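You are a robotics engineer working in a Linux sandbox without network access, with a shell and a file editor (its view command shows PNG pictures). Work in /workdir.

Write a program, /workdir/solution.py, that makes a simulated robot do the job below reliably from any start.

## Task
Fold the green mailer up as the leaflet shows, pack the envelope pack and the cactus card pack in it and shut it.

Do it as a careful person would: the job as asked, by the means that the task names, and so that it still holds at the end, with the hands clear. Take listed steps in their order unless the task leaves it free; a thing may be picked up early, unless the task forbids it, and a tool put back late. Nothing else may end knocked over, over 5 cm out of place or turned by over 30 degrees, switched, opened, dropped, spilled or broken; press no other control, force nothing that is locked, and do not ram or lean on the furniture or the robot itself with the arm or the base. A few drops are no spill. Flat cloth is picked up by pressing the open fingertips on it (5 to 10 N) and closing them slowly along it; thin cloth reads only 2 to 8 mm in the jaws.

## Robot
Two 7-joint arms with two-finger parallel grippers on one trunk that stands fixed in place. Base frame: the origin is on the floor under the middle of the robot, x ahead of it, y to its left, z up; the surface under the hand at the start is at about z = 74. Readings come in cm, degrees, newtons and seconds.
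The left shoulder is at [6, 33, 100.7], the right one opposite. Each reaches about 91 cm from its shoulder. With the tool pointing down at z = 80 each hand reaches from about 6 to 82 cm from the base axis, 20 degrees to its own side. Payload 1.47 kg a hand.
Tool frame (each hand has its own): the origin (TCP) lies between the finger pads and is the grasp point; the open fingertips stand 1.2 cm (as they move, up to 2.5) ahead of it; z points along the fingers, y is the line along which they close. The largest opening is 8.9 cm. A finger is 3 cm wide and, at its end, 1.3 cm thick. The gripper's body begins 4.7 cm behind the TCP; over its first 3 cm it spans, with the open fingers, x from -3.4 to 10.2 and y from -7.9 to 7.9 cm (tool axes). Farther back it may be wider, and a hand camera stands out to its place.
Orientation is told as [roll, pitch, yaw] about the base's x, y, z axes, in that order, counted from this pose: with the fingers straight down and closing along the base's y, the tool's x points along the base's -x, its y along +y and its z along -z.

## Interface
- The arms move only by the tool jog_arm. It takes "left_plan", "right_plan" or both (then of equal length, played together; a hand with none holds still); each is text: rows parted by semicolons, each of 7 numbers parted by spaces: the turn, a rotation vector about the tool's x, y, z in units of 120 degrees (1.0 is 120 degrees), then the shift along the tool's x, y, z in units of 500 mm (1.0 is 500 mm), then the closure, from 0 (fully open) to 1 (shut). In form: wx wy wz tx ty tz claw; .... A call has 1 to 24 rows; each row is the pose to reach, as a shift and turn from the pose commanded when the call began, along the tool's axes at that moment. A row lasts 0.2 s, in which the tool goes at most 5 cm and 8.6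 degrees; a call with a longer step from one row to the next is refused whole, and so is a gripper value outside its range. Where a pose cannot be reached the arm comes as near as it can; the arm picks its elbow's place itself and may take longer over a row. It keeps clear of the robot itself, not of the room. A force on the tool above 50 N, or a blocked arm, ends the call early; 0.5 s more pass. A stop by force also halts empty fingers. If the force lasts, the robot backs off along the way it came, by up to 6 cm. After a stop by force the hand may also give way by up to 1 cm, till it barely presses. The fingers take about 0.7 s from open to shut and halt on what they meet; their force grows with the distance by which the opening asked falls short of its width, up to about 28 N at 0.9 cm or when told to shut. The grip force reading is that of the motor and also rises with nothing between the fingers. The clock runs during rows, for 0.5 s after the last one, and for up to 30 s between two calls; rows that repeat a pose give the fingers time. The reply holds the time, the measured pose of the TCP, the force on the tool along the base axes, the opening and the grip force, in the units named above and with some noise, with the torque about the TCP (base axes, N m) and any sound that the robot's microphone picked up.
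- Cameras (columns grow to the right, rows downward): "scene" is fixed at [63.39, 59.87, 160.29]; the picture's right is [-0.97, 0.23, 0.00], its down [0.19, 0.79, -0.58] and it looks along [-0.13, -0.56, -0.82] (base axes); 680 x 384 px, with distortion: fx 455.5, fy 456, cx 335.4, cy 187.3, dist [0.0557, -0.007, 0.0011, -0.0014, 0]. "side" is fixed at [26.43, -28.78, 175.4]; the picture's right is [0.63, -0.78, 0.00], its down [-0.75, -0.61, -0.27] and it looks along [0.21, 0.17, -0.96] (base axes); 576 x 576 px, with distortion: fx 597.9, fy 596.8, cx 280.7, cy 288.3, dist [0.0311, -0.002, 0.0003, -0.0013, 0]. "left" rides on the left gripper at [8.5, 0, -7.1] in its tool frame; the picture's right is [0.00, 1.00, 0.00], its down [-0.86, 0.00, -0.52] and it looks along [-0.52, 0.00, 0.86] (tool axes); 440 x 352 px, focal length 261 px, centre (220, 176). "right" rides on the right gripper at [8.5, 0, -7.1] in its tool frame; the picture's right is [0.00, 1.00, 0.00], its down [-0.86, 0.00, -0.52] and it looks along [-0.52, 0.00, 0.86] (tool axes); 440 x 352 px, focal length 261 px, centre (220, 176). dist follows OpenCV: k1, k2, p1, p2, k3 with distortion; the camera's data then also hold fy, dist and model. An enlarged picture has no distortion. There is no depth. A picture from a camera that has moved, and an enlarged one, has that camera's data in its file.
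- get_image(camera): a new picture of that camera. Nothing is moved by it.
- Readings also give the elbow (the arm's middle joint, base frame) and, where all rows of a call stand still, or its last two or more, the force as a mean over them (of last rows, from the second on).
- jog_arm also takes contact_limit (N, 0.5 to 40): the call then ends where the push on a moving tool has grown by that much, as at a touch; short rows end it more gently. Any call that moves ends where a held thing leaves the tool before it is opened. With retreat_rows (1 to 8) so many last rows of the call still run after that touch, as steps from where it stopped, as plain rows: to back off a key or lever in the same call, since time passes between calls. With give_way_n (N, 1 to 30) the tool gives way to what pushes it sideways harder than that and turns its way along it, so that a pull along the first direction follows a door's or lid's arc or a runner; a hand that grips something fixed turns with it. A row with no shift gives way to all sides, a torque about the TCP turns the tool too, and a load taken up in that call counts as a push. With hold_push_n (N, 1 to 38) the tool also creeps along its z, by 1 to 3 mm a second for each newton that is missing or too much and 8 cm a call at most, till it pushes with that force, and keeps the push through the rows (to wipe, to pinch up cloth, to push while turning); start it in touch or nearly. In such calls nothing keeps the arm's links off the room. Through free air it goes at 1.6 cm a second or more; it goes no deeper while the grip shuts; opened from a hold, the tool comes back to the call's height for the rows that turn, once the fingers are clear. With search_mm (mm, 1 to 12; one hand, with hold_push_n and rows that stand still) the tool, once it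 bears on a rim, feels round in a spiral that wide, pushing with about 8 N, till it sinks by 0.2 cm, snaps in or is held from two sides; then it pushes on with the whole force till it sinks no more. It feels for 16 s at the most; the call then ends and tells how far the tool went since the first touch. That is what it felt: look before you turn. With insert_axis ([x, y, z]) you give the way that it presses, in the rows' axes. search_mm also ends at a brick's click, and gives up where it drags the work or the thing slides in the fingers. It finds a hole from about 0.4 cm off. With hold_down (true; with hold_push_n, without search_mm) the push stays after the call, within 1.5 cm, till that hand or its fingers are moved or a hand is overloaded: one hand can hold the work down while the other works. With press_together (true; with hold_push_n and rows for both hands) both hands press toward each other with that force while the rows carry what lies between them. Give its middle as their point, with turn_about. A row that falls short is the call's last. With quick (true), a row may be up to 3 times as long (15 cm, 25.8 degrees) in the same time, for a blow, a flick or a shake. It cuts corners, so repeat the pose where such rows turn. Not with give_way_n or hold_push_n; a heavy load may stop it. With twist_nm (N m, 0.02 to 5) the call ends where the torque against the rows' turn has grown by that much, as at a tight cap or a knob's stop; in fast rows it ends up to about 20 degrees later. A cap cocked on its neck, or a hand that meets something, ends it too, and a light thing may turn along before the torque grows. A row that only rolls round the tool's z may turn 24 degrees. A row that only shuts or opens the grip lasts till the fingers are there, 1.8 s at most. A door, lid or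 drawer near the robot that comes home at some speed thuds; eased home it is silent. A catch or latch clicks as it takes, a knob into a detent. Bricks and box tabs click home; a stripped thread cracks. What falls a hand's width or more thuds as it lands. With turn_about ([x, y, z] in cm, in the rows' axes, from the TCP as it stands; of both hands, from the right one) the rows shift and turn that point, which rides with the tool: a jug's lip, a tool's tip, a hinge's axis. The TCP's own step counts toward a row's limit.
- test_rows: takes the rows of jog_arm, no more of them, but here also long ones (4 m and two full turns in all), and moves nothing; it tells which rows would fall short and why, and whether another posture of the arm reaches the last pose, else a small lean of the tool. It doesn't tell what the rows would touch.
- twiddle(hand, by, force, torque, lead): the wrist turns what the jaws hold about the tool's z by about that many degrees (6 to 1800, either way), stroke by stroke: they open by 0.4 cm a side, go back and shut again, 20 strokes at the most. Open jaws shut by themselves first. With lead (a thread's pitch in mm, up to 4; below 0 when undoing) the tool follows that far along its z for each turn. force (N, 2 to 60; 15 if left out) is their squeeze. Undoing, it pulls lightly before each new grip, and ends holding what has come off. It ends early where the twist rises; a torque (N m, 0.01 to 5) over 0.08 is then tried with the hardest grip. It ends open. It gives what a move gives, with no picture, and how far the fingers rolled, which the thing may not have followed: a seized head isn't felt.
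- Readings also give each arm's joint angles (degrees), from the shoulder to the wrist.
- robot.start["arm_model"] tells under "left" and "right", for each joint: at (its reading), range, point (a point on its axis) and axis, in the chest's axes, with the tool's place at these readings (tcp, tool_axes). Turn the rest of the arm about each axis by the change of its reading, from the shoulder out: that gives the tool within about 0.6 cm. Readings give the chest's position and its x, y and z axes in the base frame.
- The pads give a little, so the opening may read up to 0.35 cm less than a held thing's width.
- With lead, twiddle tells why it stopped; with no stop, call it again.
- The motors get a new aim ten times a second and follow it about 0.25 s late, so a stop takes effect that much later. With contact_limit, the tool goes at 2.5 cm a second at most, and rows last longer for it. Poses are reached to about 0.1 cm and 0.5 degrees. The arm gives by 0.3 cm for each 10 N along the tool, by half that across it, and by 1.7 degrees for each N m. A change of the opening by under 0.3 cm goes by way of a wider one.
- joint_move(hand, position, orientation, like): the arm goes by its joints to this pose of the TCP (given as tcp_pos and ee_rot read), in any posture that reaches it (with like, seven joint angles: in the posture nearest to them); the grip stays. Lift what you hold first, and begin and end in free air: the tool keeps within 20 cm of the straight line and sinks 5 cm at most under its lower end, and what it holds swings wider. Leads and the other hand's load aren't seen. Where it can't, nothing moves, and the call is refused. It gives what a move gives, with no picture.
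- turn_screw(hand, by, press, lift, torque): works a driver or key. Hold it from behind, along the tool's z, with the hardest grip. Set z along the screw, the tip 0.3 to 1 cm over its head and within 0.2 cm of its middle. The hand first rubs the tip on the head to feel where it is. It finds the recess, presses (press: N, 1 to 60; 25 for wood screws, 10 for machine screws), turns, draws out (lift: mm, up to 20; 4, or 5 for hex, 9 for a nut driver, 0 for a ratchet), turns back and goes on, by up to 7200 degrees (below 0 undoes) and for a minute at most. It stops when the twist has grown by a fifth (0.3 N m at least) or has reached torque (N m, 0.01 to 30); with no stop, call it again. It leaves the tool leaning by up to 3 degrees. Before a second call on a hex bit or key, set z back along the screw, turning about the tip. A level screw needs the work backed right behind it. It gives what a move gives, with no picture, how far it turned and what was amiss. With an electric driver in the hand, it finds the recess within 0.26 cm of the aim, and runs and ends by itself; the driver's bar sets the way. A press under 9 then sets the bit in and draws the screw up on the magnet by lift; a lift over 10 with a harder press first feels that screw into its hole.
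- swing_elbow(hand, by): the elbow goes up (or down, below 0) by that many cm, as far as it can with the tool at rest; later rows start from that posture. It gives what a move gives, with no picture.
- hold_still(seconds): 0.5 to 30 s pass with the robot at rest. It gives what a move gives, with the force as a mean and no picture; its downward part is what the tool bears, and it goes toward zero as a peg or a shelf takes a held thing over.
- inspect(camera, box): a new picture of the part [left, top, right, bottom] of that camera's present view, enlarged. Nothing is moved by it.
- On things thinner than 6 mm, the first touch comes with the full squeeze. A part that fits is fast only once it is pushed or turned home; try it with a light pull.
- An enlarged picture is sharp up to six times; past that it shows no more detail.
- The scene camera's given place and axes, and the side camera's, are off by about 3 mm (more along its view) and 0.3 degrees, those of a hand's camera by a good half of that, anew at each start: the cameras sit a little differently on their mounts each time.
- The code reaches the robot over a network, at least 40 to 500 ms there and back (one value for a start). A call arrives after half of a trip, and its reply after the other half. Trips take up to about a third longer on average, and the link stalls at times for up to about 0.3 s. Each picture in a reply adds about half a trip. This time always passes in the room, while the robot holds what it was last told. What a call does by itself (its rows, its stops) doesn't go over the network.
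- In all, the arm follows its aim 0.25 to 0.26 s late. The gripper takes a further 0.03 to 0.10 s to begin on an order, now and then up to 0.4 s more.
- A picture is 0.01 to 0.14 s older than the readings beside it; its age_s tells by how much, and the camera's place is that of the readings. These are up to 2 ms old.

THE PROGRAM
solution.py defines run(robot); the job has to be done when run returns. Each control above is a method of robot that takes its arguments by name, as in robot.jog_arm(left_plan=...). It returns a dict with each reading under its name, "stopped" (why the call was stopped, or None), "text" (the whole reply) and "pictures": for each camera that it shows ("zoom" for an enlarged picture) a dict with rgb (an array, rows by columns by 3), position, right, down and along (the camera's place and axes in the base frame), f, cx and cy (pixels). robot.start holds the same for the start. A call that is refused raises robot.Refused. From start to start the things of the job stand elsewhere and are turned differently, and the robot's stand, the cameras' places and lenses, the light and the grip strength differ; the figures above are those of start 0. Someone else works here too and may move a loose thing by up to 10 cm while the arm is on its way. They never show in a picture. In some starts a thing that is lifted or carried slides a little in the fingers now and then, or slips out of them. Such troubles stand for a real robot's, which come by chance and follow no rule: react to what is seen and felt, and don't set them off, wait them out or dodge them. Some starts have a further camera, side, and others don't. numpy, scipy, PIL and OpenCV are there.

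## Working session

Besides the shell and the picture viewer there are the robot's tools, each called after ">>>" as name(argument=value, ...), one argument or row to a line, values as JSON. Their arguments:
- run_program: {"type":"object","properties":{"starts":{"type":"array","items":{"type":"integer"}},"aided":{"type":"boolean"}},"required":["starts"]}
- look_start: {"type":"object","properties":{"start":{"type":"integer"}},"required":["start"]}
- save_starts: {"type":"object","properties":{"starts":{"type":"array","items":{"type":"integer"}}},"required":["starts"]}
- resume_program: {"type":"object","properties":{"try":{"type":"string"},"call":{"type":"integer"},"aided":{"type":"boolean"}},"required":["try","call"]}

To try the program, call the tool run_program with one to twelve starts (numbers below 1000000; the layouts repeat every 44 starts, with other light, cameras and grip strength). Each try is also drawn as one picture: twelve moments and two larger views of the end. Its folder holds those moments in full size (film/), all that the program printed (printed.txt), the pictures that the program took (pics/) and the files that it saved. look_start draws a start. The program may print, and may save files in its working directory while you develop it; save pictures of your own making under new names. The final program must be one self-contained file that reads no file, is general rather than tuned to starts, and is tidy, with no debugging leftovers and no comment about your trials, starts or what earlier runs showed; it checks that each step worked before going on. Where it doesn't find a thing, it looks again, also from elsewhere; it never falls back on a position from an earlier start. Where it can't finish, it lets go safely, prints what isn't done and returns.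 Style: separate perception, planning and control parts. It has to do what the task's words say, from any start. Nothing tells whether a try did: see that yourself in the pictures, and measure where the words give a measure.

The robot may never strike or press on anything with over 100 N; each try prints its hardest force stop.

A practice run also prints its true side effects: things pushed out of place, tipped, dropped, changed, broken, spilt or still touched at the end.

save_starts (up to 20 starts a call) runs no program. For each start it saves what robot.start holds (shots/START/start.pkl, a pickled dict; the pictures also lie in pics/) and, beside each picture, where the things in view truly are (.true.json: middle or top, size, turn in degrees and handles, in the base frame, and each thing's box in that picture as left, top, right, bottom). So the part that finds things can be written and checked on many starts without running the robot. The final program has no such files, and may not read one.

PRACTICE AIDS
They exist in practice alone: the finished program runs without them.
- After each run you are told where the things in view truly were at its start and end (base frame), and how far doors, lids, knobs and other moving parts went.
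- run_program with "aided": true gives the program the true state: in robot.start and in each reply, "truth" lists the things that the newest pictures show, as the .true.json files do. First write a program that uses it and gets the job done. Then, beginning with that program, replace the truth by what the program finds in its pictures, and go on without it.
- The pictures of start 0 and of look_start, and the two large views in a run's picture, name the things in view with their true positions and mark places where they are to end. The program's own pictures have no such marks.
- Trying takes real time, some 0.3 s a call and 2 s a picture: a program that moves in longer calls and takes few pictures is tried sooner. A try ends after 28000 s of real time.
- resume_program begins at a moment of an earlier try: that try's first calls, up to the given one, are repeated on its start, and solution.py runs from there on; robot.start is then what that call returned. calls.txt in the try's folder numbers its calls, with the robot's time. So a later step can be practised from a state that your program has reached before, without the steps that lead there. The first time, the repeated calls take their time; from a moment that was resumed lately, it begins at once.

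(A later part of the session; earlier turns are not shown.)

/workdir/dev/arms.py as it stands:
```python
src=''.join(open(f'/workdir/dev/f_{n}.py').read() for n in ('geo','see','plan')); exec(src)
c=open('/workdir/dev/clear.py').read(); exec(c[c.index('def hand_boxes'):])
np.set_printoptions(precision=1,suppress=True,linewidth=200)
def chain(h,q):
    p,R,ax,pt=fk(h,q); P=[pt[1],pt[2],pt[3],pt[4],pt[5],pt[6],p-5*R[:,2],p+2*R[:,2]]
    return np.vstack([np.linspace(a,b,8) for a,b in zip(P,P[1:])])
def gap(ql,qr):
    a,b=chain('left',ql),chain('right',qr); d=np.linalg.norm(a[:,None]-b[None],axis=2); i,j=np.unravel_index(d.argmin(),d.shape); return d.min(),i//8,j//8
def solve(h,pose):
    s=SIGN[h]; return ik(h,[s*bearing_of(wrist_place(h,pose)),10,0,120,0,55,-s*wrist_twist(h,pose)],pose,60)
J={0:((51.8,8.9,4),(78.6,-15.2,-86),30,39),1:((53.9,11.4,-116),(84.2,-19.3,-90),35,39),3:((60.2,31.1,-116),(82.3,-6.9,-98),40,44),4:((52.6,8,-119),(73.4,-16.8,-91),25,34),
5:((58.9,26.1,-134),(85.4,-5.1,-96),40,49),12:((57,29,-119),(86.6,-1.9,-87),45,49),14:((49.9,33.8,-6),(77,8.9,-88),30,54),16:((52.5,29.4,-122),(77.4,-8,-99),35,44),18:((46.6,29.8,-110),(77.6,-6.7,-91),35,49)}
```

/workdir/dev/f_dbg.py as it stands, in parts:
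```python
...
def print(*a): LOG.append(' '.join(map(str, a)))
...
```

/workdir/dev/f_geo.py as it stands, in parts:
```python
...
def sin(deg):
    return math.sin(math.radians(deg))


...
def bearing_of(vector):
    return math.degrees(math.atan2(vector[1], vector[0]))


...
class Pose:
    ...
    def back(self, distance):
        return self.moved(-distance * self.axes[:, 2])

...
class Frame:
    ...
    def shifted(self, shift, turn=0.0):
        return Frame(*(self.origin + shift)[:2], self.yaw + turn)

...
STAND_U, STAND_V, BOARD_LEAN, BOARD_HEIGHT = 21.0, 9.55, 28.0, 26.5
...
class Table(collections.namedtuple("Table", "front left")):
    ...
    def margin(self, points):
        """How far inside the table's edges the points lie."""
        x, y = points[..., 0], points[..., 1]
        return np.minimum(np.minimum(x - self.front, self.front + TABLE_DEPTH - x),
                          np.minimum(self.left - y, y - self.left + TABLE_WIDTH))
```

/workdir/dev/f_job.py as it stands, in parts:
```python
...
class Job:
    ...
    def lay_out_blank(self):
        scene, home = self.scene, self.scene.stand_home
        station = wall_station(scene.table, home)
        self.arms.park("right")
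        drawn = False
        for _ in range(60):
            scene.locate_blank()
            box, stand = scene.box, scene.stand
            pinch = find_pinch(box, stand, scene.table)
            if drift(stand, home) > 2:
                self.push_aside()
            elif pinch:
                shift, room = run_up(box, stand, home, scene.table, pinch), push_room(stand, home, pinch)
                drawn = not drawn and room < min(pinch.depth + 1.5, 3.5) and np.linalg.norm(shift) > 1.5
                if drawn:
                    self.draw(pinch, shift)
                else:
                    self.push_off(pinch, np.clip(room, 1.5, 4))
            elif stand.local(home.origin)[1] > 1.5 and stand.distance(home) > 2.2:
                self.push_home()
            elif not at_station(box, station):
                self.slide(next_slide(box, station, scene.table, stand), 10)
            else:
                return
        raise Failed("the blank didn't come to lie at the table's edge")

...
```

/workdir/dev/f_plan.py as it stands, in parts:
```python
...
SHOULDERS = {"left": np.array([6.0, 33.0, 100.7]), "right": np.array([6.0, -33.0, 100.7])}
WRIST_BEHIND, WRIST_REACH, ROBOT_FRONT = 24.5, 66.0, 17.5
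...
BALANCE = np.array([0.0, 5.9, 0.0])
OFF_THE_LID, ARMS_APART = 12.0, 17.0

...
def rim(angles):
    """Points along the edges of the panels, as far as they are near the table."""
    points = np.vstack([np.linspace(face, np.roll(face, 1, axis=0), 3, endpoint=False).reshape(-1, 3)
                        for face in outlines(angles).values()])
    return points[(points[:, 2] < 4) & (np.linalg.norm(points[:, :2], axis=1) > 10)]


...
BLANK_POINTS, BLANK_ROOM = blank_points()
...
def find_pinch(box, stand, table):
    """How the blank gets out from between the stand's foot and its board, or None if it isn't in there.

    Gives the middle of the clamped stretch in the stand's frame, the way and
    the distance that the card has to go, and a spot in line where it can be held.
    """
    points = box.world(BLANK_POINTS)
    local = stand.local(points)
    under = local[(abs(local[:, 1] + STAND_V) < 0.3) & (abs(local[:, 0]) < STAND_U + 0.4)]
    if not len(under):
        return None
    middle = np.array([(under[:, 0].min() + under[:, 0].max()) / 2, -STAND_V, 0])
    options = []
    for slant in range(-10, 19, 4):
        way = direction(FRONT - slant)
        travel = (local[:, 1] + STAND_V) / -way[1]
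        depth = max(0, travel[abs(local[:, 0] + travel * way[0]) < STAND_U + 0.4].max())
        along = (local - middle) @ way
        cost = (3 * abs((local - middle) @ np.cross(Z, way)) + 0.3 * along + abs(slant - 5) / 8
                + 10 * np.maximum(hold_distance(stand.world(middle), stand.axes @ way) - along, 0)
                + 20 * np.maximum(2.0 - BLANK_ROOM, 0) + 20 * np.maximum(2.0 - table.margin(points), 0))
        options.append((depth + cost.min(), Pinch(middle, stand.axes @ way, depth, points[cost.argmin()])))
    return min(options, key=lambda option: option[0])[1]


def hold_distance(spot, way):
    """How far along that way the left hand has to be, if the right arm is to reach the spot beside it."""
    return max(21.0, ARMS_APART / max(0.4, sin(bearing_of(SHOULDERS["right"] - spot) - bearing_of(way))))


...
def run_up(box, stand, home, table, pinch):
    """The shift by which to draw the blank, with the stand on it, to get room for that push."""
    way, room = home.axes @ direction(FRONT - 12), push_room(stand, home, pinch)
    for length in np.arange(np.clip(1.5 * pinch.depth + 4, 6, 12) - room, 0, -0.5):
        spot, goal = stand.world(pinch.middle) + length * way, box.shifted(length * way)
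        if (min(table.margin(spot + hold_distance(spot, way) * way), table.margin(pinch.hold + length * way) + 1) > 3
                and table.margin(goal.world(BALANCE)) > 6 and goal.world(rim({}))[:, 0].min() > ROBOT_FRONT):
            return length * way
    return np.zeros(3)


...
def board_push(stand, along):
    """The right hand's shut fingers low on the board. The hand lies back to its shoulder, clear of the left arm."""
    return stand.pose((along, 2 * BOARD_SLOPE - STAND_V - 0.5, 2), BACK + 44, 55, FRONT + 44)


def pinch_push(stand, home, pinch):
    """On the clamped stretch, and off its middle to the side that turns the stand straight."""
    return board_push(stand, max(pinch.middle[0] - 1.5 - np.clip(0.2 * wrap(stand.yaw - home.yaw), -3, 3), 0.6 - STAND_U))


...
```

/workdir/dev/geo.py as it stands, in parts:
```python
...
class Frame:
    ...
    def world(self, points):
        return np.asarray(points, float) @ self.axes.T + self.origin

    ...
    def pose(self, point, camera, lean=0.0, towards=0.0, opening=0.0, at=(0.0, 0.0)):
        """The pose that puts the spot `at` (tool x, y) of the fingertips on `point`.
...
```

```bash
cd /workdir; sed -n '/#### 6/,/#### 8/p' runs/058_start9/log.txt | cut -c1-200 | grep -v confirm; echo; sed -n '/#### 4/,/#### 5/p' runs/058_start11/log.txt | cut -c1-260| head -30
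```

```text
#### 6 folding the ears in call 167 t=371
173 385s take_wall:1376 L(-4.2,-5.7,3.1)w4.0 
174 386s take_wall:1377 L(-4.2,-5.9,3.1)w0.2 
178 393s fold_ears:1397 R(13.1,9.6,1.8)w0.0 
179 397s fold_ears:1398 R(6.9,4.1,3.6)w0.0 rbe=141 bw=66 
180 398s fold_ears:1399 
181 401s fold_ears:1400 R(15.3,1.0,9.9)w0.0 rbe=77 
184 406s fold_ears:1397 R(10.4,-10.2,3.0)w0.0 
185 409s fold_ears:1398 R(6.5,-3.2,3.0)w0.0 rfe=152 
186 430s fold_ears:1399 
187 432s fold_ears:1400 R(12.8,-2.8,10.8)w0.0 rfe=91 
188 433s fold_ears:1402 L(-4.2,-5.9,3.2)w4.0 
189 435s fold_ears:1402 L(-7.2,-5.8,9.4)w4.0 
  * fit call 197 v2 s2 err(0.07,-0.05|-0.1) q0.000 back 64/64 lid -2/-0 rbe 82/77 rfe 84/91 
203 462s take_wall:1376 R(4.5,-5.7,3.1)w4.0 
204 463s take_wall:1377 R(4.5,-5.9,3.0)w0.2 
208 470s fold_ears:1397 L(-13.1,10.1,1.7)w0.0 
209 474s fold_ears:1398 L(-6.8,4.6,3.8)w0.0 bw=59 lbe=141 
210 475s fold_ears:1399 
211 478s fold_ears:1400 L(-15.0,1.6,10.2)w0.0 lbe=77 
214 483s fold_ears:1397 L(-10.4,-10.0,2.8)w0.0 
215 487s fold_ears:1398 L(-6.6,-3.1,3.0)w0.0 lfe=150 
216 508s fold_ears:1399 
217 510s fold_ears:1400 L(-12.6,-2.4,11.0)w0.0 lfe=90 
218 511s fold_ears:1402 R(4.4,-5.9,3.1)w4.0 
219 513s fold_ears:1402 R(7.5,-5.9,9.5)w4.0 
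  * fit call 227 v2 s2 err(0.06,0.03|-0.4) q0.000 back 59/59 lid -1/-0 lbe 84/77 lfe 90/90 
#### 7 rolling the right wall call 227 t=524
233 540s take_wall:1376 R(4.2,-5.8,3.1)w4.0 
234 541s take_wall:1377 R(4.1,-5.8,3.0)w0.2 
239 549s take_wall:1376 L(-10.0,3.9,4.5)w4.0 
240 552s take_wall:1377 L(-10.0,3.9,4.5)w0.2 lbe=73 
241 554s roll_righ:1416 L(-10.1,2.0,2.9)w0.2 bw=88 
242 555s roll_righ:1417 L(-10.0,1.9,2.9)w0.2 
246 560s roll_righ:1418 L(-10.0,1.9,2.8)w0.2F(-1,-3,8) R(4.1,-5.9,3.1)w4.0 
247 562s roll_righ:1418 L(-10.0,1.7,2.8)w0.2F(0,0,7) R(7.5,-6.2,9.4)w4.0 
251 572s lift_flap:1461 L(-10.2,2.1,2.4)w0.2F(1,1,7) GM(50.3,3.8,77.7|-90/24) low=24 
252 575s lift_flap:1462 L(-10.3,2.0,2.4)w0.2F(1,2,6) R(12.1,-1.7,10.7)w4.2 row=47 rbe=83 
253 578s lift_flap:1465 L(-10.0,1.7,2.8)w0.2F(1,-1,6) R(11.5,-1.1,5.7)w4.2 GM(50.1,3.3,74.3|-93/1) row=86 rbe=89 low=10 
254 580s curl:1472 L(-9.5,1.6,2.7)w0.2F(-1,-0,4) R(9.2,-0.3,5.9)w4.7F(3,-1,2) GM(49.7,4.0,74.1|-97) riw=11 rwt=30 row=90 lfe=94 lbe=80 
255 582s curl:1474 L(-9.4,1.8,2.7)w0.2F(0,-1,6) R(8.6,-0.3,5.2)w4.0 rwt=84 
256 584s curl:1474 L(-9.4,1.8,2.7)w0.2F(-2,-1,4) R(9.1,0.1,4.6)w3.6F(7,1,8) riw=38 rwt=101 llw=-5 rlw=11 
257 585s curl:1474 L(-9.6,1.9,2.8)w0.2F(-7,-1,6) R(9.6,-0.1,4.2)w2.7F(7,0,24) GM(50.0,4.4,74.1|-94) riw=63 rlw=39 
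258 590s roll:1450 L(-9.5,1.8,2.7)w0.2F(-1,0,6) R(17.2,0.4,9.0)w4.2 GM(49.7,3.9,74.1|-96) riw=33 rwt=60 row=69 llw=-2 rlw=14 
!!!! curl:1476 < roll:1445 < roll_right_wall:1420 Failed("the right wall's roll is blocked")
259 591s hands_off:1143 L(-9.7,2.0,2.7)w2.2 rwt=56 row=50 rbe=77 bw=73 lfe=101 lbe=77 
260 593s hands_off:1144 L(-10.4,-1.4,9.2)w2.2 lfe=90 
261 595s hands_off:1143 R(17.0,0.1,9.1)w6.2 
262 596s hands_off:1144 R(23.8,-1.9,13.2)w6.2 
  * fit call 274 v2 s2 err(0.04,0.13|-0.6) q0.005 back 76/73 lid -4/0 ro 47/50 rt 69/56 ri 53/31 
#### 7 rolling the right wall call 274 t=614
280 630s take_wall:1376 R(2.4,-5.8,3.2)w4.0 
281 632s take_wall:1377 R(2.4,-5.8,3.2)w0.2 GM(49.4,3.4,74.1|-95) 
286 640s take_wall:1376 L(-10.3,2.5,3.8)w4.0 
287 642s take_wall:1377 L(-10.1,2.4,3.7)w0.2 lbe=73 
288 643s roll_righ:1416 L(-10.4,1.8,3.0)w0.2F(2,-2,-0) row=46 rbe=82 
289 645s roll_righ:1417 L(-10.4,1.8,3.0)w0.2 
292 649s roll_righ:1418 L(-10.2,1.7,2.8)w0.2F(1,-3,7) R(2.3,-5.8,3.1)w4.0 
293 651s roll_righ:1418 L(-10.1,1.8,2.8)w0.2F(1,-2,6) R(5.5,-6.1,9.4)w4.0 bw=86 
297 661s roll:1440 L(-10.1,1.7,2.8)w0.2F(2,-0,5) R(12.1,-2.1,4.2)w4.2 riw=37 rwt=73 row=50 
298 663s curl:1472 L(-10.0,1.7,2.8)w0.2F(1,-1,5) R(8.2,-2.4,5.9)w4.7 riw=31 rwt=56 row=90 rbe=90 
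299 665s curl:1474 L(-10.1,1.7,2.7)w0.2F(1,-1,6) R(7.8,-2.0,5.2)w4.0 riw=35 rwt=67 row=87 
300 666s curl:1474 L(-10.2,1.6,2.7)w0.2F(0,1,5) R(7.6,-1.9,3.9)w3.6 riw=50 rwt=81 
301 668s curl:1474 L(-10.0,1.6,2.7)w0.2F(0,-0,6) R(8.4,-2.0,2.6)w2.4 riw=59 rwt=100 
302 669s curl:1477 L(-10.0,1.7,2.7)w0.2F(0,-0,6) R(8.4,-2.2,2.6)w1.7F(-2,3,0) riw=64 row=89 
303 670s latch:1483 L(-10.2,1.7,2.7)w0.3g18F(0,-1,5) R(8.5,-2.1,3.9)w1.6g6F(-1,2,-2) GM(49.5,3.3,74.8|-95/5) riw=73 rwt=93 
304 672s latch:1484 L(-10.2,1.7,2.6)w0.2g17F(-1,-1,5) R(8.8,-1.8,3.9)w0.8g10F(1,1,-2) riw=106 rwt=74 
305 676s latch:1485 L(-10.0,1.6,2.6)w0.2g17F(-0,-0,5) R(9.0,-2.2,2.3)w0.7g9F(1,-2,10) GM(49.7,3.7,74.1|-95) riw=92 rwt=89 heard: click, click
306 678s latch:1487 L(-10.1,1.7,2.6)w0.2g18F(-0,-1,5) R(8.9,-2.1,2.3)w1.2g0 
307 679s latch:1489 L(-10.1,1.7,2.6)w0.2g18F(-0,-2,6) R(8.7,-2.0,2.3)w1.2g0 
308 680s latch:1490 L(-10.1,1.7,2.6)w0.2g17F(-0,-0,5) R(8.7,-2.1,2.3)w0.6g22 
309 682s roll_righ:1421 L(-9.9,1.9,2.5)w3.0 lfe=103 
310 684s roll_righ:1421 L(-10.7,-1.5,8.7)w3.0 lfe=90 
#### 8 rolling the left wall call 310 t=684

#### 4 raising the front wall call 289 t=717
  * confirm call 294  err(-0.07,0.11|0.4)
295 734s raise_fro:1344 L(9.4,2.2,0.6)w8.9 
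301 741s raise_fro:1345 L(9.5,2.2,0.5)w8.9F(-4,2,15) R(-6.3,-11.7,1.2)w0.0 fw=32 
302 744s raise_fro:1346 L(9.6,2.1,0.5)w8.9F(-4,2,16) R(-6.0,-3.7,2.4)w0.0F(-2,-4,2) lfe=-4 fw=141 rfe=-5 
303 745s raise_fro:1347 R(-6.0,-3.7,2.3)w0.0F(0,-1,3)q49,34,-4,107,40,27,105 lfe=-9 rfe=-9 stopped in row 3 (left hand): the force on the tool passed its limit at 50 N (the readings are from after the 
!!!! both:875 < go:878 < raise_front_wall:1347 Failed('the right arm was stopped: stopped in row 3 (left hand): the force on the tool passed its limit at 50 N (the readings are from after the stop); the commanded pose is now the measured one')
304 746s hands_off:1143 L(9.6,1.9,0.4)w8.9 R(-6.0,-3.7,2.4)w0.0F(0,-1,3) 
305 748s hands_off:1144 L(9.6,0.8,8.2)w8.9 R(-6.0,-3.9,2.4)w0.0F(-0,-1,2) 
306 749s hands_off:1143 R(-5.9,-8.0,2.0)w2.0 GM(55.5,19.7,74.1|-14) lfe=-1 fw=83 bw=74 rfe=-1 
307 750s hands_off:1144 R(-5.2,-10.8,9.6)w2.0 fw=80 
308 752s hands_off:1147 R(-5.4,-11.0,25.0)w2.0q51,11,-11,102,23,53,122 right hand out of reach, approached as far as the arm can: row 4 (row 4: the arm would meet the other arm; sho
  * fit call 319 v2 s2 err(-0.06,0.12|0.4) q0.002 back 74/74 lid -4/-4 fron 81/80 lfe 1/-1 rfe -1/-1 
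#### 4 raising the front wall call 319 t=767
  * confirm call 324  err(-0.06,0.12|0.4)
325 784s raise_fro:1344 L(9.7,2.1,0.4)w8.9 
332 792s raise_fro:1345 L(9.6,2.2,0.4)w8.9F(-4,-0,17) R(-6.0,-11.7,0.9)w0.0 
333 795s raise_fro:1346 L(9.7,2.2,0.5)w8.9F(-4,0,16) R(-6.3,-3.6,2.7)w0.0F(-1,-3,2) fw=139 
334 798s raise_fro:1347 L(9.7,2.0,0.4)w8.9F(-3,1,15)q20,43,-5,92,-8,46,-83 R(-6.1,-3.2,2.2)w0.0F(-1,-3,6)q90,58,-57,94,79,52,106 lfe=-22 fw=148 rfe=-22 right hand out of reach, approached as far as the arm can: row 5 (row 5: the arm would meet the other arm; s
335 824s raise_fro:1348 L(9.7,2.0,0.4)w8.9F(-3,1,15) R(-6.1,-2.9,2.0)w0.0F(0,-1,5) lfe=-28 rfe=-28 
336 826s raise_fro:1349 L(9.7,2.0,0.4)w8.9F(-2,1,14) R(-6.0,-14.4,4.4)w0.0 lfe=-13 fw=89 rfe=-13 
337 828s raise_fro:1351 L(9.4,1.8,11.1)w8.9 
  * fit call 345 v2 s2 err(-0.05,0.15|-0.3) q0.003 back 74/74 lid -4/-4 fron 92/89 lfe -12/-13 rfe -15/-13 
#### 5 turning the mailer to the robot call 345 t=838
```

```bash
cd /workdir; for s in 12 11; do echo == $s; python3 dev/cyc.py runs/058_start$s/log.txt 0 | cut -c1-200; done; cat dev/cyc.py | head -30
```

```text
== 12
   4       F 0 stand 86.5,-2.1|-88 E 76.2,18.6 box|-119 rel -31 E@box -0.2,21.9 lid 0.0-2.9,tuck 2.9-9.3
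== 11
   4       F 0 stand 91.0,-12.7|-91 E 81.8,8.5 box|-117 rel -26 E@box -5.3,22.4 lid 0.0-2.1,tuck 2.1-13.6
import re,sys
exec(open('/workdir/dev/pz.py').read().split("def truth")[0])
def chord(box,stand):
    pts=[]
    for n,f in outlines({}).items():
        l=stand.local(box.world(f)); us=[]
        for a,b in zip(l,np.roll(l,1,axis=0)):
            if (a[1]+STAND_V)*(b[1]+STAND_V)<0: us.append(a[0]+(b[0]-a[0])*(-STAND_V-a[1])/(b[1]-a[1])+21)
        if us and max(us)>0: pts.append('%s %.1f-%.1f'%(''.join(w[0] for w in n.split()) if ' ' in n else n,max(0,min(us)),max(us)))
    return ','.join(pts)
L=open(sys.argv[1]).read().split('\n'); n=0; box=None; act=''; t=0; Fs=[]; t0=0
for l in L:
    m=re.search(r'GM\(([-\d.]+),([-\d.]+),[-\d.]+\|(-?\d+)',l)
    if m: box=Frame(*map(float,m.groups()))
    m=re.match(r'\d+ (\d+)s (\w+)',l)
    if m:
        t=int(m.group(1))
        if m.group(2) in('slide','draw','push_off','push_asid','push_home'): act=m.group(2).replace('push_','')[:5]
        f=re.search(r'R\([^)]*\)w[\d.]+F\(([-\d]+),([-\d]+),([-\d]+)',l)
        if f and act!='slide': Fs.append(math.hypot(int(f.group(1)),int(f.group(2))))
    if l.startswith('!!!!'): print('   ',l[-110:])
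    m=re.search(r'\* stand \S+ ([-\d.]+),([-\d.]+)\|(-?\d+)',l)
    if m and box:
        st=Frame(*map(float,m.groups())); E=st.world((-21,-STAND_V,0)); e=box.local(E)
        print('%4d %-5s F%2.0f stand %.1f,%.1f|%.0f E %.1f,%.1f box|%.0f rel %.0f E@box %.1f,%.1f'%(t,act,np.median(Fs) if Fs else 0,*st.origin[:2],st.yaw,*E[:2],box.yaw,wrap(box.yaw-st.yaw),*e[:2]),chord(box,st)); act=''; Fs=[]; n+=1
        if n>=int(sys.argv[2]): break
```

```bash
cd /workdir; for s in 12 11; do echo == $s; python3 dev/cyc.py runs/058_start$s/log.txt 70 | cut -c1-130; done
```

```text
== 12
   4       F 0 stand 86.5,-2.1|-88 E 76.2,18.6 box|-119 rel -31 E@box -0.2,21.9 lid 0.0-2.9,tuck 2.9-9.3
  90       F 0 stand 86.8,-2.0|-87 E 76.2,18.5 box|-119 rel -32 E@box -0.1,21.9 lid 0.0-2.8,tuck 2.8-9.3
 116 draw  F 0 stand 84.5,-1.3|-87 E 73.9,19.2 box|-118 rel -31 E@box -0.2,21.9 lid 0.0-2.7,tuck 2.7-9.3
 270 off   F29 stand 86.0,-0.0|-85 E 74.7,20.1 box|-115 rel -30 E@box -0.2,22.8 lid 0.0-1.0,tuck 1.0-9.0
 294 asid  F 0 stand 86.2,-2.0|-85 E 74.9,18.1 box|-115 rel -30 E@box -0.6,22.9 lid 0.0-0.8,tuck 0.8-9.4
 385 off   F28 stand 87.2,-0.7|-84 E 75.5,19.2 box|-112 rel -28 E@box -0.9,23.6 tuck 0.0-9.3
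 474 off   F27 stand 87.8,0.2|-84 E 76.1,20.1 box|-110 rel -26 E@box -1.0,24.2 tuck 0.0-9.1
 497 asid  F 0 stand 88.1,-1.9|-83 E 76.1,17.8 box|-109 rel -26 E@box -0.9,24.1 tuck 0.0-9.0
 572 off   F26 stand 88.7,-1.3|-84 E 77.0,18.6 box|-107 rel -23 E@box -1.2,25.1 tuck 0.0-8.6
 644 off   F21 stand 88.1,-1.3|-88 E 77.8,19.4 box|-109 rel -21 E@box -1.3,25.2 tuck 0.0-8.8
 702 off   F20 stand 88.2,-0.8|-88 E 77.9,19.9 box|-111 rel -23 E@box -0.6,24.9 tuck 0.0-8.5
 726 draw  F 0 stand 84.9,0.4|-86 E 73.9,20.7 box|-113 rel -27 E@box -0.7,24.6 tuck 0.0-8.5
 741 asid  F 0 stand 85.3,-1.9|-85 E 74.0,18.2 box|-114 rel -29 E@box -0.6,24.3 tuck 0.0-8.5
 820 off   F22 stand 83.5,-3.2|-95 E 75.8,18.6 box|-117 rel -22 E@box -0.9,25.3 tuck 0.0-8.4
 841 draw  F 0 stand 80.6,-1.9|-92 E 71.8,19.4 box|-117 rel -25 E@box -0.4,24.6 tuck 0.0-8.4
 966 off   F26 stand 83.8,-1.0|-91 E 74.6,20.2 box|-118 rel -27 E@box -1.3,26.4 tuck 0.0-5.2
1059 off   F27 stand 85.3,-0.2|-90 E 75.8,20.8 box|-116 rel -26 E@box -2.0,27.3 tuck 0.0-3.2
1117 off   F23 stand 85.8,0.6|-89 E 75.9,21.4 box|-115 rel -26 E@box -2.0,27.5 tuck 0.0-2.9
1138 asid  F 0 stand 86.0,-2.0|-88 E 75.7,18.7 box|-115 rel -27 E@box -1.7,27.2 tuck 0.0-3.3
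1219 off   F26 stand 87.3,-1.3|-88 E 77.0,19.4 box|-114 rel -26 E@box -2.4,27.9 tuck 0.0-1.8
1277 off   F22 stand 88.6,-0.5|-85 E 77.3,19.6 box|-112 rel -27 E@box -2.0,28.3 tuck 0.0-1.1
1326 off   F19 stand 88.7,0.2|-83 E 76.7,19.9 box|-112 rel -29 E@box -2.4,28.1 tuck 0.0-1.3
1375 off   F18 stand 89.4,1.6|-80 E 76.3,20.6 box|-110 rel -30 E@box -2.3,28.3 tuck 0.0-1.0
1396 asid  F 0 stand 90.1,-1.6|-79 E 76.7,17.2 box|-110 rel -31 E@box -2.4,28.2 tuck 0.0-1.1
1460 off   F25 stand 92.1,-0.8|-81 E 79.4,18.4 box|-108 rel -27 E@box -3.8,31.0 
1500 slide F 0 stand 92.0,-0.8|-81 E 79.3,18.4 box|-68 rel 13 E@box 19.1,21.2 
1535 slide F 0 stand 92.0,-0.7|-81 E 79.3,18.5 box|-11 rel 70 E@box 27.5,-2.8 
1556 slide F 0 stand 91.9,-0.8|-81 E 79.2,18.4 box|5 rel 86 E@box 25.4,-9.4 
    6 < _call:990 < move:858 < both:873 < go:878 < let_go:887 < roll_left_wall:1431 TimeoutError('dev time limit')
== 11
   4       F 0 stand 91.0,-12.7|-91 E 81.8,8.5 box|-117 rel -26 E@box -5.3,22.4 lid 0.0-2.1,tuck 2.1-13.6
  68       F 0 stand 90.9,-12.6|-92 E 82.1,8.7 box|-117 rel -25 E@box -5.7,22.6 lid 0.0-1.9,tuck 1.9-13.8
  96 draw  F 0 stand 86.0,-11.0|-92 E 77.2,10.3 box|-116 rel -24 E@box -5.8,22.6 lid 0.0-1.8,tuck 1.8-14.0
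 345 off   F29 stand 89.1,-10.3|-91 E 79.9,10.9 box|-114 rel -23 E@box -6.6,25.0 tuck 0.0-9.6
 371 asid  F 0 stand 89.1,-12.4|-91 E 79.9,8.8 box|-114 rel -23 E@box -6.9,25.2 tuck 0.0-9.1
 478 off   F27 stand 90.6,-11.9|-90 E 81.0,9.1 box|-113 rel -23 E@box -7.5,26.4 tuck 0.0-6.0
 556 off   F23 stand 93.9,-11.8|-90 E 84.4,9.2 box|-112 rel -22 E@box -8.1,30.0 
 597 slide F 0 stand 94.0,-11.7|-90 E 84.5,9.3 box|-49 rel 41 E@box 23.9,18.0 
 624 slide F 0 stand 94.0,-11.9|-90 E 84.5,9.1 box|-3 rel 87 E@box 30.9,-5.4 
     passed its limit at 50 N (the readings are from after the stop); the commanded pose is now the measured one')
    !!!! shut_lid:1582 Failed("the lid isn't shut")
    !!!! shut_lid:1582 Failed("the lid isn't shut")
    !!!! shut_lid:1582 Failed("the lid isn't shut")
    !!!! shut_lid:1582 Failed("the lid isn't shut")
```

```bash
cd /workdir; grep -n "\* pinch" runs/058_start12/log.txt | cut -c1-120; grep -o "GM([^)]*)" runs/058_start12/log.txt | awk 'NR%6==0' | head -40 | tr '\n' ' '; python3 - <<'E'
import re
s=open('/workdir/runs/058_start12/state2.txt').read()
print(re.findall(r"'table': \([^)]*\)",s), re.findall(r"'stand_home': \([^)]*\)",s))
E
awk '/\* pinch t=1277/{c=1} /\* pinch t=1396/{c=0} c' runs/058_start12/log.txt | cut -c1-170
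```

```text
47:  * pinch t=99 way 169 depth 7.1 middle 4.6 hold [11.1  0.9] dist 25
54:  * pinch t=122 way 169 depth 7.1 middle 4.7 hold [11.1  0.9] dist 25
89:  * pinch t=284 way 175 depth 6.2 middle 4.5 hold [12.3  0.1] dist 27
94:  * pinch t=300 way 175 depth 6.4 middle 4.7 hold [13.1 -0.7] dist 28
115:  * pinch t=398 way 176 depth 5.5 middle 4.6 hold [12.3 -1.5] dist 29
135:  * pinch t=487 way 176 depth 4.6 middle 4.4 hold [11.1 -2.3] dist 30
140:  * pinch t=504 way 177 depth 4.5 middle 4.4 hold [11.1 -2.3] dist 30
158:  * pinch t=586 way 180 depth 3.8 middle 4.3 hold [11.5 -2.7] dist 31
175:  * pinch t=650 way 176 depth 3.7 middle 4.3 hold [11.1 -3.5] dist 31
191:  * pinch t=706 way 176 depth 4.1 middle 4.3 hold [11.5 -0.3] dist 28
200:  * pinch t=731 way 174 depth 4.4 middle 4.2 hold [11.1  1.3] dist 26
206:  * pinch t=746 way 175 depth 5.0 middle 4.2 hold [12.7  0.5] dist 27
226:  * pinch t=822 way 173 depth 3.5 middle 4.0 hold [11.5  2.1] dist 26
234:  * pinch t=846 way 172 depth 4.4 middle 4.2 hold [11.5  2.5] dist 25
266:  * pinch t=979 way 177 depth 2.5 middle 2.5 hold [11.9  2.9] dist 27
286:  * pinch t=1072 way 178 depth 1.3 middle 1.5 hold [11.1  1.7] dist 29
301:  * pinch t=1128 way 179 depth 1.5 middle 1.6 hold [11.1  1.7] dist 29
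306:  * pinch t=1143 way 180 depth 1.6 middle 1.5 hold [11.5  1.7] dist 29
326:  * pinch t=1231 way -180 depth 0.8 middle 0.8 hold [11.1  0.9] dist 30
341:  * pinch t=1290 way 179 depth 0.6 middle 0.4 hold [11.1  0.9] dist 30
354:  * pinch t=1339 way -179 depth 0.6 middle 0.4 hold [11.1  1.7] dist 30
367:  * pinch t=1386 way -180 depth 0.3 middle 0.4 hold [11.1  2.1] dist 30
372:  * pinch t=1401 way -179 depth 0.6 middle 0.5 hold [11.1  0.9] dist 30
GM(53.8,27.2,74.2|-115/1) GM(53.5,24.8,74.3|-107/1) GM(53.6,26.3,74.2|-109/1) GM(54.9,28.7,74.3|-113/1) GM(52.0,28.1,74.3|-115/1) GM(52.3,29.7,74.3|-118/1) GM(51.6,31.3,74.2|-118) GM(50.3,28.6,74.2|-115/1) GM(49.7,28.2,74.2|-112/1) GM(52.5,28.2,74.1|-68) GM(53.1,25.8,74.5|5/4) GM(53.7,2.9,74.1|-90) GM(53.2,2.2,78.2|-90/25) ["'table': ('T', 44.7, 48.7)"] ["'stand_home': ('F', 86.5014390881067, -2.074722913761842, -87.57182763653728)"]
```

```bash
cd /workdir; cat > dev/ed.py <<'E'
def sub(f,a,b):
    f='/workdir/dev/f_%s.py'%f; s=open(f).read(); assert s.count(a)==1,(f,s.count(a),a); open(f,'w').write(s.replace(a,b))
E
python3 - <<'E'
exec(open('/workdir/dev/ed.py').read())
sub('plan','''    options = []
    for slant in range(-10, 19, 4):''','''    cramped = (20 * np.maximum(2.0 - BLANK_ROOM, 0) + 20 * np.maximum(2.0 - table.margin(points), 0)
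               + 15 * np.maximum(ARMS_APART - arm_gap(points, board_push(stand, middle[0] - 1.5)), 0))
    options = []
    for slant in range(-10, 19, 4):''')
sub('plan','''                + 10 * np.maximum(hold_distance(stand.world(middle), stand.axes @ way) - along, 0)
                + 20 * np.maximum(2.0 - BLANK_ROOM, 0) + 20 * np.maximum(2.0 - table.margin(points), 0))
''','''                + 10 * np.maximum(21 - along, 0) + cramped)
''')
sub('plan','''def hold_distance(spot, way):
    """How far along that way the left hand has to be, if the right arm is to reach the spot beside it."""
    return max(21.0, ARMS_APART / max(0.4, sin(bearing_of(SHOULDERS["right"] - spot) - bearing_of(way))))
''','''def arm_gap(points, pose):
    """How far the points are from the right arm with its hand in that pose, as seen from above."""
    wrist = pose.back(WRIST_BEHIND).pos
    arm = np.vstack([np.linspace(pose.pos, wrist, 12), np.linspace(wrist, SHOULDERS["right"], 30)])
    return np.linalg.norm(points[:, None, :2] - arm[:, :2], axis=2).min(axis=1)
''')
sub('plan','''        spot, goal = stand.world(pinch.middle) + length * way, box.shifted(length * way)
        if (min(table.margin(spot + hold_distance(spot, way) * way), table.margin(pinch.hold + length * way) + 1) > 3
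                and table.margin(goal.world(BALANCE)) > 6 and goal.world(rim({}))[:, 0].min() > ROBOT_FRONT):
''','''        goal = box.shifted(length * way)
        if (table.margin(pinch.hold + length * way) > 2.2 and table.margin(goal.world(BALANCE)) > 6
                and goal.world(rim({}))[:, 0].min() > ROBOT_FRONT):
''')
sub('plan','OFF_THE_LID, ARMS_APART = 12.0, 17.0','OFF_THE_LID, ARMS_APART = 12.0, 17.5')
E
cat dev/pz2.py; cat dev/pz.py | head -30
```

```text
exec(open('/workdir/dev/arms.py').read())
for s,(b,st,e,L) in J.items():
    box,home,tb=Frame(*b),Frame(*st),Table(e,L); stand=home
    for k in range(2):
        p=find_pinch(box,stand,tb)
        if not p: break
        sh=run_up(box,stand,home,tb,p); P0=p.hold+sh; turn=.4*np.linalg.norm(sh)
        def mv(F): return Frame(*(P0+rot(Z,turn)@(F.origin+sh-P0))[:2],F.yaw+turn)
        box,stand=mv(box),mv(stand); dr=drift(stand,home); p=find_pinch(box,stand,tb)
        if not p: break
        H=WORLD.pose(WORLD.local(p.hold),45); P=pinch_push(stand,home,p)
        ql,qr=solve('left',H)[0],solve('right',P)[0]; room=push_room(stand,home,p)
        print(s,'drag %.1f drift %.1f room %.1f slant %.0f depth %.1f mid %.1f'%(np.linalg.norm(sh),dr,room,wrap(stand.yaw+270-bearing_of(p.way)),p.depth,p.middle[0]+21),'hold',box.local(p.hold)[:2],'m %.0f dist %.0f'%(tb.margin(p.hold),np.linalg.norm(p.hold-stand.world(p.middle))),'reach %.0f %.0f..%.0f e%.0f'%(reach('left',H),reach('right',P),reach('right',P.moved(-p.way*min(8,room))),reach('left',edge_push(stand))),'gap %.1f'%gap(ql,qr)[0])
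        stand=stand.shifted(-p.way*min(10,room)); box=box.shifted(-p.way*min(10,room)*.3)
import json,sys
src=''.join(open(f'/workdir/dev/f_{n}.py').read() for n in ('geo','see','plan')); exec(src)
np.set_printoptions(precision=1,suppress=True,linewidth=200)
def truth(s):
    T={}
    for c in ('scene','side','left','right'):
        try: T.update({t['name']:t for t in json.load(open(f'/workdir/shots/{s}/pics/000_{c}.true.json'))['things']})
        except Exception: pass
    return T
def draw(img,ox,oy,box,stand,label,sc=6,col=(60,140,60),table=None):
    def px(p):
        l=stand.local(p); return np.rint(np.c_[ox+sc*(l[:,0]+21),oy-sc*(l[:,1]+STAND_V)]).astype(np.int32)
    for f in outlines({}).values(): cv2.polylines(img,[px(box.world(f))],True,col,1,cv2.LINE_AA)
    cv2.polylines(img,[px(stand.world(STAND_FACES[0]))],True,(0,0,0),1,cv2.LINE_AA)
    if table: cv2.polylines(img,[px(np.array([(table.front,table.left-60,74),(table.front,table.left,74),(table.front+60,table.left,74)]))],False,(0,100,200),1,cv2.LINE_AA)
    cv2.putText(img,label,(ox+10,oy-70),0,.5,(0,0,200),1,cv2.LINE_AA)
if __name__=='__main__':
    a=open('/workdir/dev/arms.py').read(); exec(a[a.index('J={'):])
    img=np.full((3*400,4*480,3),255,np.uint8); k=0
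    for s in (0,1,3,4,5,11,12,14,16,17,18):
        T=truth(s)
        if 'mailer leaflet' not in T: print('no stand',s); continue
        m,l=T['green mailer'],T['mailer leaflet']
        box,stand=Frame(*m['centre'][:2],m['yaw']),Frame(*l['centre'][:2],l['yaw'])
        tb=Table(*J[s][2:]) if s in J else None
        sub=np.full((400,480,3),255,np.uint8)
        draw(sub,250,125,box,stand,f'{s} E=%.0f,%.0f'%tuple(stand.world((-21,-9.55,0))[:2]),table=tb)
        img[400*(k//4):400*(k//4+1),480*(k%4):480*(k%4+1)]=sub; k+=1
    cv2.imwrite('/workdir/v/pz.png',img)
```

```bash
cd /workdir; python3 dev/pz2.py; cat dev/arms.py | cut -c1-400
```

```text
0 drag 7.2 drift 2.6 room 7.2 slant 18 depth 2.2 mid 0.3 hold [-11.1   3.3] m 3 dist 28 reach 34 48..54 e43 gap 21.5
1 drag 12.0 drift 4.3 room 11.4 slant 6 depth 6.1 mid 4.4 hold [11.9  2.1] m 4 dist 24 reach 45 48..56 e45 gap 12.1
3 drag 11.5 drift 4.0 room 10.9 slant 10 depth 7.7 mid 1.6 hold [12.3 -1.9] m 2 dist 24 reach 37 59..64 e42 gap 18.8
3 drag 5.4 drift 6.4 room 4.9 slant 6 depth 0.7 mid 0.1 hold [11.9  3.3] m 5 dist 25 reach 40 63..66 e47 gap 19.7
4 drag 12.0 drift 4.3 room 11.9 slant 14 depth 17.1 mid 8.8 hold [11.2 -8.1] m 3 dist 25 reach 36 39..45 e35 gap 16.7
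4 drag 10.5 drift 8.3 room 10.3 slant 6 depth 9.9 mid 6.8 hold [11.1 -1.1] m 3 dist 25 reach 36 42..48 e34 gap 13.2
5 drag 11.5 drift 4.0 room 11.1 slant 6 depth 6.5 mid 6.6 hold [11.5  3.7] m 3 dist 24 reach 39 59..64 e44 gap 16.9
12 drag 6.0 drift 1.8 room 6.0 slant 10 depth 7.5 mid 4.5 hold [12.3  2.9] m 3 dist 23 reach 44 62..66 e47 gap 15.7
12 drag 2.8 drift 3.0 room 2.7 slant 6 depth 3.5 mid 3.0 hold [12.3  3.7] m 2 dist 26 reach 44 65..68 e49 gap 15.3
14 drag 6.1 drift 2.1 room 6.1 slant 10 depth 4.4 mid 1.4 hold [-11.1  -2.7] m 3 dist 28 reach 27 63..67 e37 gap 23.0
14 drag 2.0 drift 3.1 room 1.9 slant 10 depth 0.2 mid 1.2 hold [-11.1  -2.7] m 2 dist 33 reach 26 66..68 e41 gap 25.9
16 drag 10.8 drift 3.8 room 10.2 slant 6 depth 4.9 mid 2.5 hold [12.3  1.7] m 2 dist 24 reach 33 55..60 e39 gap 17.9
18 drag 7.4 drift 2.4 room 7.2 slant 6 depth 2.9 mid 0.3 hold [12.7  2.5] m 2 dist 24 reach 35 54..59 e39 gap 18.5
src=''.join(open(f'/workdir/dev/f_{n}.py').read() for n in ('geo','see','plan')); exec(src)
c=open('/workdir/dev/clear.py').read(); exec(c[c.index('def hand_boxes'):])
np.set_printoptions(precision=1,suppress=True,linewidth=200)
def chain(h,q):
    p,R,ax,pt=fk(h,q); P=[pt[1],pt[2],pt[3],pt[4],pt[5],pt[6],p-5*R[:,2],p+2*R[:,2]]
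    return np.vstack([np.linspace(a,b,8) for a,b in zip(P,P[1:])])
def gap(ql,qr):
    a,b=chain('left',ql),chain('right',qr); d=np.linalg.norm(a[:,None]-b[None],axis=2); i,j=np.unravel_index(d.argmin(),d.shape); return d.min(),i//8,j//8
def solve(h,pose):
    s=SIGN[h]; return ik(h,[s*bearing_of(wrist_place(h,pose)),10,0,120,0,55,-s*wrist_twist(h,pose)],pose,60)
J={0:((51.8,8.9,4),(78.6,-15.2,-86),30,39),1:((53.9,11.4,-116),(84.2,-19.3,-90),35,39),3:((60.2,31.1,-116),(82.3,-6.9,-98),40,44),4:((52.6,8,-119),(73.4,-16.8,-91),25,34),
5:((58.9,26.1,-134),(85.4,-5.1,-96),40,49),12:((57,29,-119),(86.6,-1.9,-87),45,49),14:((49.9,33.8,-6),(77,8.9,-88),30,54),16:((52.5,29.4,-122),(77.4,-8,-99),35,44),18:((46.6,29.8,-110),(77.6,-6.7,-91),35,49)}
```

```bash
cd /workdir; sed -i "s/'gap %.1f'%gap(ql,qr)\[0\])/'gap %.1f %d %d'%gap(ql,qr), 'elb',fk('right',qr)[3][3],fk('right',qr)[3][5],'wr',P.back(WRIST_BEHIND).pos,p.hold[:2],qr.round())/" dev/pz2.py; python3 dev/pz2.py | cut -c1-4,95-300
```

```text
0 dr34 48..54 e43 gap 21.5 5 2 elb [ 33.9 -33.8 111.1] [40.8 -7.7 88.6] wr [ 47.4 -10.2  91.5] [33.3 12.4] [-10.  63.  52. 116.  11. -32. -61.]
1 dr5 48..56 e45 gap 12.1 5 2 elb [ 33.9 -35.4 110.7] [42.4 -9.3 88.8] wr [ 48.9 -12.3  91.5] [38.8  2.3] [-14.  64.  53. 116.  12. -31. -64.]
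3 dr37 59..64 e42 gap 18.8 5 4 elb [ 26.6 -13.5 109.7] [46.   2.7 85.4] wr [49.1  6.  91.5] [42.3 24.8] [ 44.  62.  -3.  85.  -0. -22.   4.]
3 dr63..66 e47 gap 19.7 5 4 elb [ 29.6 -15.7 106. ] [50.3  3.8 85.4] wr [54.5  5.9 91.5] [45.1 24.5] [ 35.  70.   8.  70.   1. -14. -10.]
4 dr 36 39..45 e35 gap 16.7 5 4 elb [ 32.7 -35.3 113.7] [ 32.1 -11.6  87.8] wr [ 38.4 -13.6  91.5] [28.4  4.8] [-14.  58.  51. 136.   7. -47. -53.]
4 dr6 42..48 e34 gap 13.2 5 3 elb [ 32.5 -31.  114.2] [32.5 -8.3 87.4] wr [38.9 -9.3 91.5] [27.6  3.9] [ -4.  56.  47. 130.   6. -44. -48.]
5 dr9 59..64 e44 gap 16.9 5 4 elb [ 29.2 -16.8 109.9] [47.   1.1 85.4] wr [51.2  3.1 91.5] [42.6 18.8] [ 33.  62.   9.  86.   1. -22. -10.]
12 d4 62..66 e47 gap 15.7 5 4 elb [ 32.5 -20.9 106.8] [50.5  1.7 86.7] wr [56.4  1.2 91.5] [47.6 17.8] [ 19.  69.  29.  76.   7. -14. -39.]
12 d 65..68 e49 gap 15.3 5 3 elb [ 32.  -18.7 103.1] [53.6  3.8 86.9] wr [59.6  3.2 91.5] [47.3 17.8] [ 24.  76.  27.  59.   9.  -4. -42.]
14 d 27 63..67 e37 gap 23.0 5 4 elb [ 24.9 -10.4 105.3] [44.  11.1 85.3] wr [46.8 14.7 91.5] [32.6 33.3] [ 50.  71.  -2.  67.  -0. -12.   3.]
14 d 26 66..68 e41 gap 25.9 5 4 elb [ 26.6 -11.6 101. ] [47.5 11.9 85.4] wr [51.1 14.8 91.5] [32.4 33.5] [45. 79.  5. 50.  1. -4. -7.]
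16 d33 55..60 e39 gap 17.9 5 4 elb [ 23.5 -11.7 112. ] [42.5  1.2 85.5] wr [44.8  5.3 91.5] [37.3 22. ] [ 53.  58. -12.  96.  -1. -27.  13.]
18 d 54..59 e39 gap 18.5 5 4 elb [ 28.9 -18.5 112.9] [42.1 -0.8 85.6] wr [46.6  0.9 91.5] [37.4 18.7] [ 30.  56.  15. 101.   1. -30. -15.]
```

```bash
cd /workdir; python3 - <<'E'
exec(open('/workdir/dev/ed.py').read())
sub('plan','''    cramped = (20 * np.maximum(2.0 - BLANK_ROOM, 0) + 20 * np.maximum(2.0 - table.margin(points), 0)
               + 15 * np.maximum(ARMS_APART - arm_gap(points, board_push(stand, middle[0] - 1.5)), 0))
''','''    cramped = 20 * np.maximum(2.0 - BLANK_ROOM, 0) + 20 * np.maximum(2.0 - table.margin(points), 0)
''')
sub('plan','''                + 10 * np.maximum(21 - along, 0) + cramped)
''','''                + 10 * np.maximum(hold_distance(stand.world(middle), stand.axes @ way) - along, 0) + cramped)
''')
sub('plan','''def arm_gap(points, pose):
    """How far the points are from the right arm with its hand in that pose, as seen from above."""
    wrist = pose.back(WRIST_BEHIND).pos
    arm = np.vstack([np.linspace(pose.pos, wrist, 12), np.linspace(wrist, SHOULDERS["right"], 30)])
    return np.linalg.norm(points[:, None, :2] - arm[:, :2], axis=2).min(axis=1)
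''','''def hold_distance(spot, way):
    """How far along that way the left hand has to be, if the right arm is to reach the spot beside it."""
    return max(21.0, ARMS_APART / max(0.4, sin(bearing_of(SHOULDERS["right"] - spot) - bearing_of(way))))
''')
sub('plan','''        goal = box.shifted(length * way)
        if (table.margin(pinch.hold + length * way) > 2.2 and table.margin(goal.world(BALANCE)) > 6
                and goal.world(rim({}))[:, 0].min() > ROBOT_FRONT):
''','''        spot, goal = stand.world(pinch.middle) + length * way, box.shifted(length * way)
        if (min(table.margin(spot + hold_distance(spot, way) * way), table.margin(pinch.hold + length * way) + 1) > 3
                and table.margin(goal.world(BALANCE)) > 6 and goal.world(rim({}))[:, 0].min() > ROBOT_FRONT):
''')
sub('plan','OFF_THE_LID, ARMS_APART = 12.0, 17.5','OFF_THE_LID, ARMS_APART = 12.0, 17.0')
sub('plan','-3, 3), 0.6 - STAND_U))','-3, 3), 0.1 - STAND_U))')
sub('job','np.linalg.norm(shift) > 1.5','np.linalg.norm(shift) > 1.2')
sub('job','np.clip(room, 1.5, 4)','np.clip(room, 2.5, 4)')
E
python3 dev/pz2.py | cut -c1-130; sed -n 1,96p dev/clear.py | head -60
```

```text
0 drag 7.2 drift 2.6 room 7.2 slant 18 depth 2.2 mid 0.3 hold [-11.1   3.3] m 3 dist 28 reach 34 48..54 e43 gap 21.1 5 2 elb [ 33.
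1 drag 3.5 drift 1.3 room 3.4 slant 10 depth 6.0 mid 4.4 hold [11.9 -3.9] m 7 dist 30 reach 47 54..57 e54 gap 16.8 5 3 elb [ 34.4 
1 drag 6.9 drift 4.1 room 6.6 slant 10 depth 3.6 mid 3.8 hold [11.1 -3.1] m 2 dist 31 reach 42 53..59 e50 gap 17.3 5 3 elb [ 34.4 
3 drag 12.0 drift 4.1 room 11.3 slant 10 depth 7.7 mid 1.6 hold [11.9  0.5] m 4 dist 21 reach 39 59..64 e42 gap 16.5 5 4 elb [ 26.
3 drag 5.0 drift 6.4 room 5.0 slant 6 depth 0.7 mid 0.1 hold [11.9  3.3] m 5 dist 25 reach 40 63..67 e47 gap 19.3 5 4 elb [ 29.4 -
4 drag 12.0 drift 4.4 room 11.9 slant 14 depth 17.1 mid 8.8 hold [11.2 -8.1] m 3 dist 25 reach 36 39..45 e35 gap 16.8 5 4 elb [ 32
4 drag 3.7 drift 5.5 room 5.0 slant 10 depth 10.0 mid 6.8 hold [11.6 -8.5] m 2 dist 32 reach 35 45..50 e40 gap 18.1 5 3 elb [ 33.5
5 drag 11.5 drift 4.1 room 11.1 slant 6 depth 6.5 mid 6.6 hold [11.5  3.7] m 3 dist 24 reach 39 59..64 e44 gap 16.9 5 4 elb [ 29.2
12 drag 4.5 drift 1.4 room 4.5 slant 14 depth 7.4 mid 4.5 hold [11.1  1.3] m 3 dist 24 reach 44 63..66 e48 gap 17.8 5 4 elb [ 32.7
12 drag 2.2 drift 1.9 room 2.1 slant 10 depth 4.4 mid 3.8 hold [12.3  1.7] m 2 dist 27 reach 44 65..67 e50 gap 17.3 5 3 elb [ 32.5
14 drag 6.6 drift 2.3 room 6.6 slant 10 depth 4.4 mid 1.4 hold [-11.1  -2.7] m 2 dist 28 reach 26 64..68 e36 gap 22.7 5 4 elb [ 24
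14 drag 1.6 drift 3.1 room 1.3 slant 6 depth 0.0 mid 0.2 hold [-11.1  -3.9] m 2 dist 33 reach 26 67..68 e41 gap 25.0 5 4 elb [ 26.
16 drag 11.3 drift 3.9 room 10.6 slant 6 depth 4.9 mid 2.5 hold [11.9  3.3] m 3 dist 23 reach 34 55..60 e38 gap 16.2 5 4 elb [ 23.
18 drag 6.9 drift 2.3 room 6.8 slant 6 depth 2.9 mid 0.3 hold [12.7  2.5] m 3 dist 24 reach 35 54..59 e40 gap 18.1 5 4 elb [ 28.9 
"""Offline tools: hand model, clearance to panels, IK, drawing."""
exec(open('/workdir/dev/geo.py').read())
np.set_printoptions(precision=2, suppress=True, linewidth=200)
def hand_boxes(opening):
    a,h=tip_ahead(opening),opening/2
    B={}
    for s,n in ((1,'+'),(-1,'-')):
        for name,x,y0,y1,z0,z1 in (('pad',1.5,h,h+.65,a-.9,a),('finger',1.5,h,h+1.25,a-4,a-.9),('joint',1.5,h+.2,h+2,a-5.2,a-4),
                              ('link',1.5,h+.6,h+3.3,a-6.6,a-5.2),('knuckle',.7,5,8.3,-8.6,-4.3)):
            B[name+n]=((-x,min(s*y0,s*y1),z0),(x,max(s*y0,s*y1),z1))
    B['body']=((-3.4,-5,-12),(3.4,5,-4.7))
    B['camera']=((7,-2.3,-10.1),(10.3,2.3,-6.2))
    B['stalk']=((3.4,-1,-12),(7,1,-9))
    B['backbox']=((-5.7,-1.8,-12),(-3.4,1.8,-7.9))
    B['wrist']=((-4.5,-4.5,-28),(4.5,4.5,-12))
    return B
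def poly_points(P,step=.3):
    """points on a planar polygon"""
    e1=P[1]-P[0]; e1/=np.linalg.norm(e1); n=np.zeros(3)
    for i in range(len(P)): n+=np.cross(P[i],P[(i+1)%len(P)])
    n/=np.linalg.norm(n); e2=np.cross(n,e1)
    q=np.c_[(P-P[0])@e1,(P-P[0])@e2].astype(np.float32)
    g=np.stack(np.meshgrid(np.arange(q[:,0].min(),q[:,0].max(),step*2),np.arange(q[:,1].min(),q[:,1].max(),step*2)),-1).reshape(-1,2)
    g=np.array([p for p in g if cv2.pointPolygonTest(q,(float(p[0]),float(p[1])),False)>=0]).reshape(-1,2)
    pts=[P[0]+g[:,:1]*e1+g[:,1:]*e2]
    for i in range(len(P)):
        a,b=P[i],P[(i+1)%len(P)]; k=max(2,int(np.linalg.norm(b-a)/step)); pts.append(np.linspace(a,b,k))
    return np.vstack(pts)
FLAT={n:poly_points(np.c_[np.array(p[3],float),np.zeros(len(p[3]))]) for n,p in PANELS.items()}
def panel_points(angles):
    return {n:FLAT[n]@r.T+t for n,(r,t) in folded(angles).items()}
def box_dist(pts,lo,hi):
    lo,hi=np.array(lo),np.array(hi); d=np.abs(pts-(lo+hi)/2)-(hi-lo)/2
    return np.linalg.norm(np.maximum(d,0),axis=1)+np.minimum(d.max(1),0)
def corners(lo,hi): return np.array([[x,y,z] for x in (lo[0],hi[0]) for y in (lo[1],hi[1]) for z in (lo[2],hi[2])])
def hand_points(pose,step=1.):
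    out=[]
    for lo,hi in hand_boxes(pose.opening).values():
        g=np.stack(np.meshgrid(*[np.linspace(l,h,max(2,int((h-l)/step)+1)) for l,h in zip(lo,hi)]),-1).reshape(-1,3); out.append(g)
    return np.vstack(out)@pose.axes.T+pose.pos
def clearance(pose,pts,skip=()):
    """pts: name->points (same frame as pose). returns sorted [(dist,part,thing)]"""
    out=[]
    for part,(lo,hi) in hand_boxes(pose.opening).items():
        for n,p in pts.items():
            if any(part.startswith(a) and b in n for a,b in skip): continue
            out.append((round(float(box_dist((p-pose.pos)@pose.axes,lo,hi).min()-.075),2),part,n))
        if not any(part.startswith(a) and b=='table' for a,b in skip):
            out.append((round(float((corners(lo,hi)@pose.axes.T+pose.pos)[:,2].min()),2),part,'table'))
    return sorted(out)
def brief(c,n=3):
    seen=set(); o=[]
    for d,p,t in c:
        if t not in seen: seen.add(t); o.append('%s/%s %.1f'%(p,t,d))
    return ', '.join(o[:n])
# ---- arm
M=eval(open('/workdir/dev/arm_model.txt').read()); CHEST=np.array([0,0,100.7])
def fk(h,q):
    m=M[h]; R=np.eye(3); t=np.zeros(3); ax=[]; pt=[]
    for i in range(7):
```

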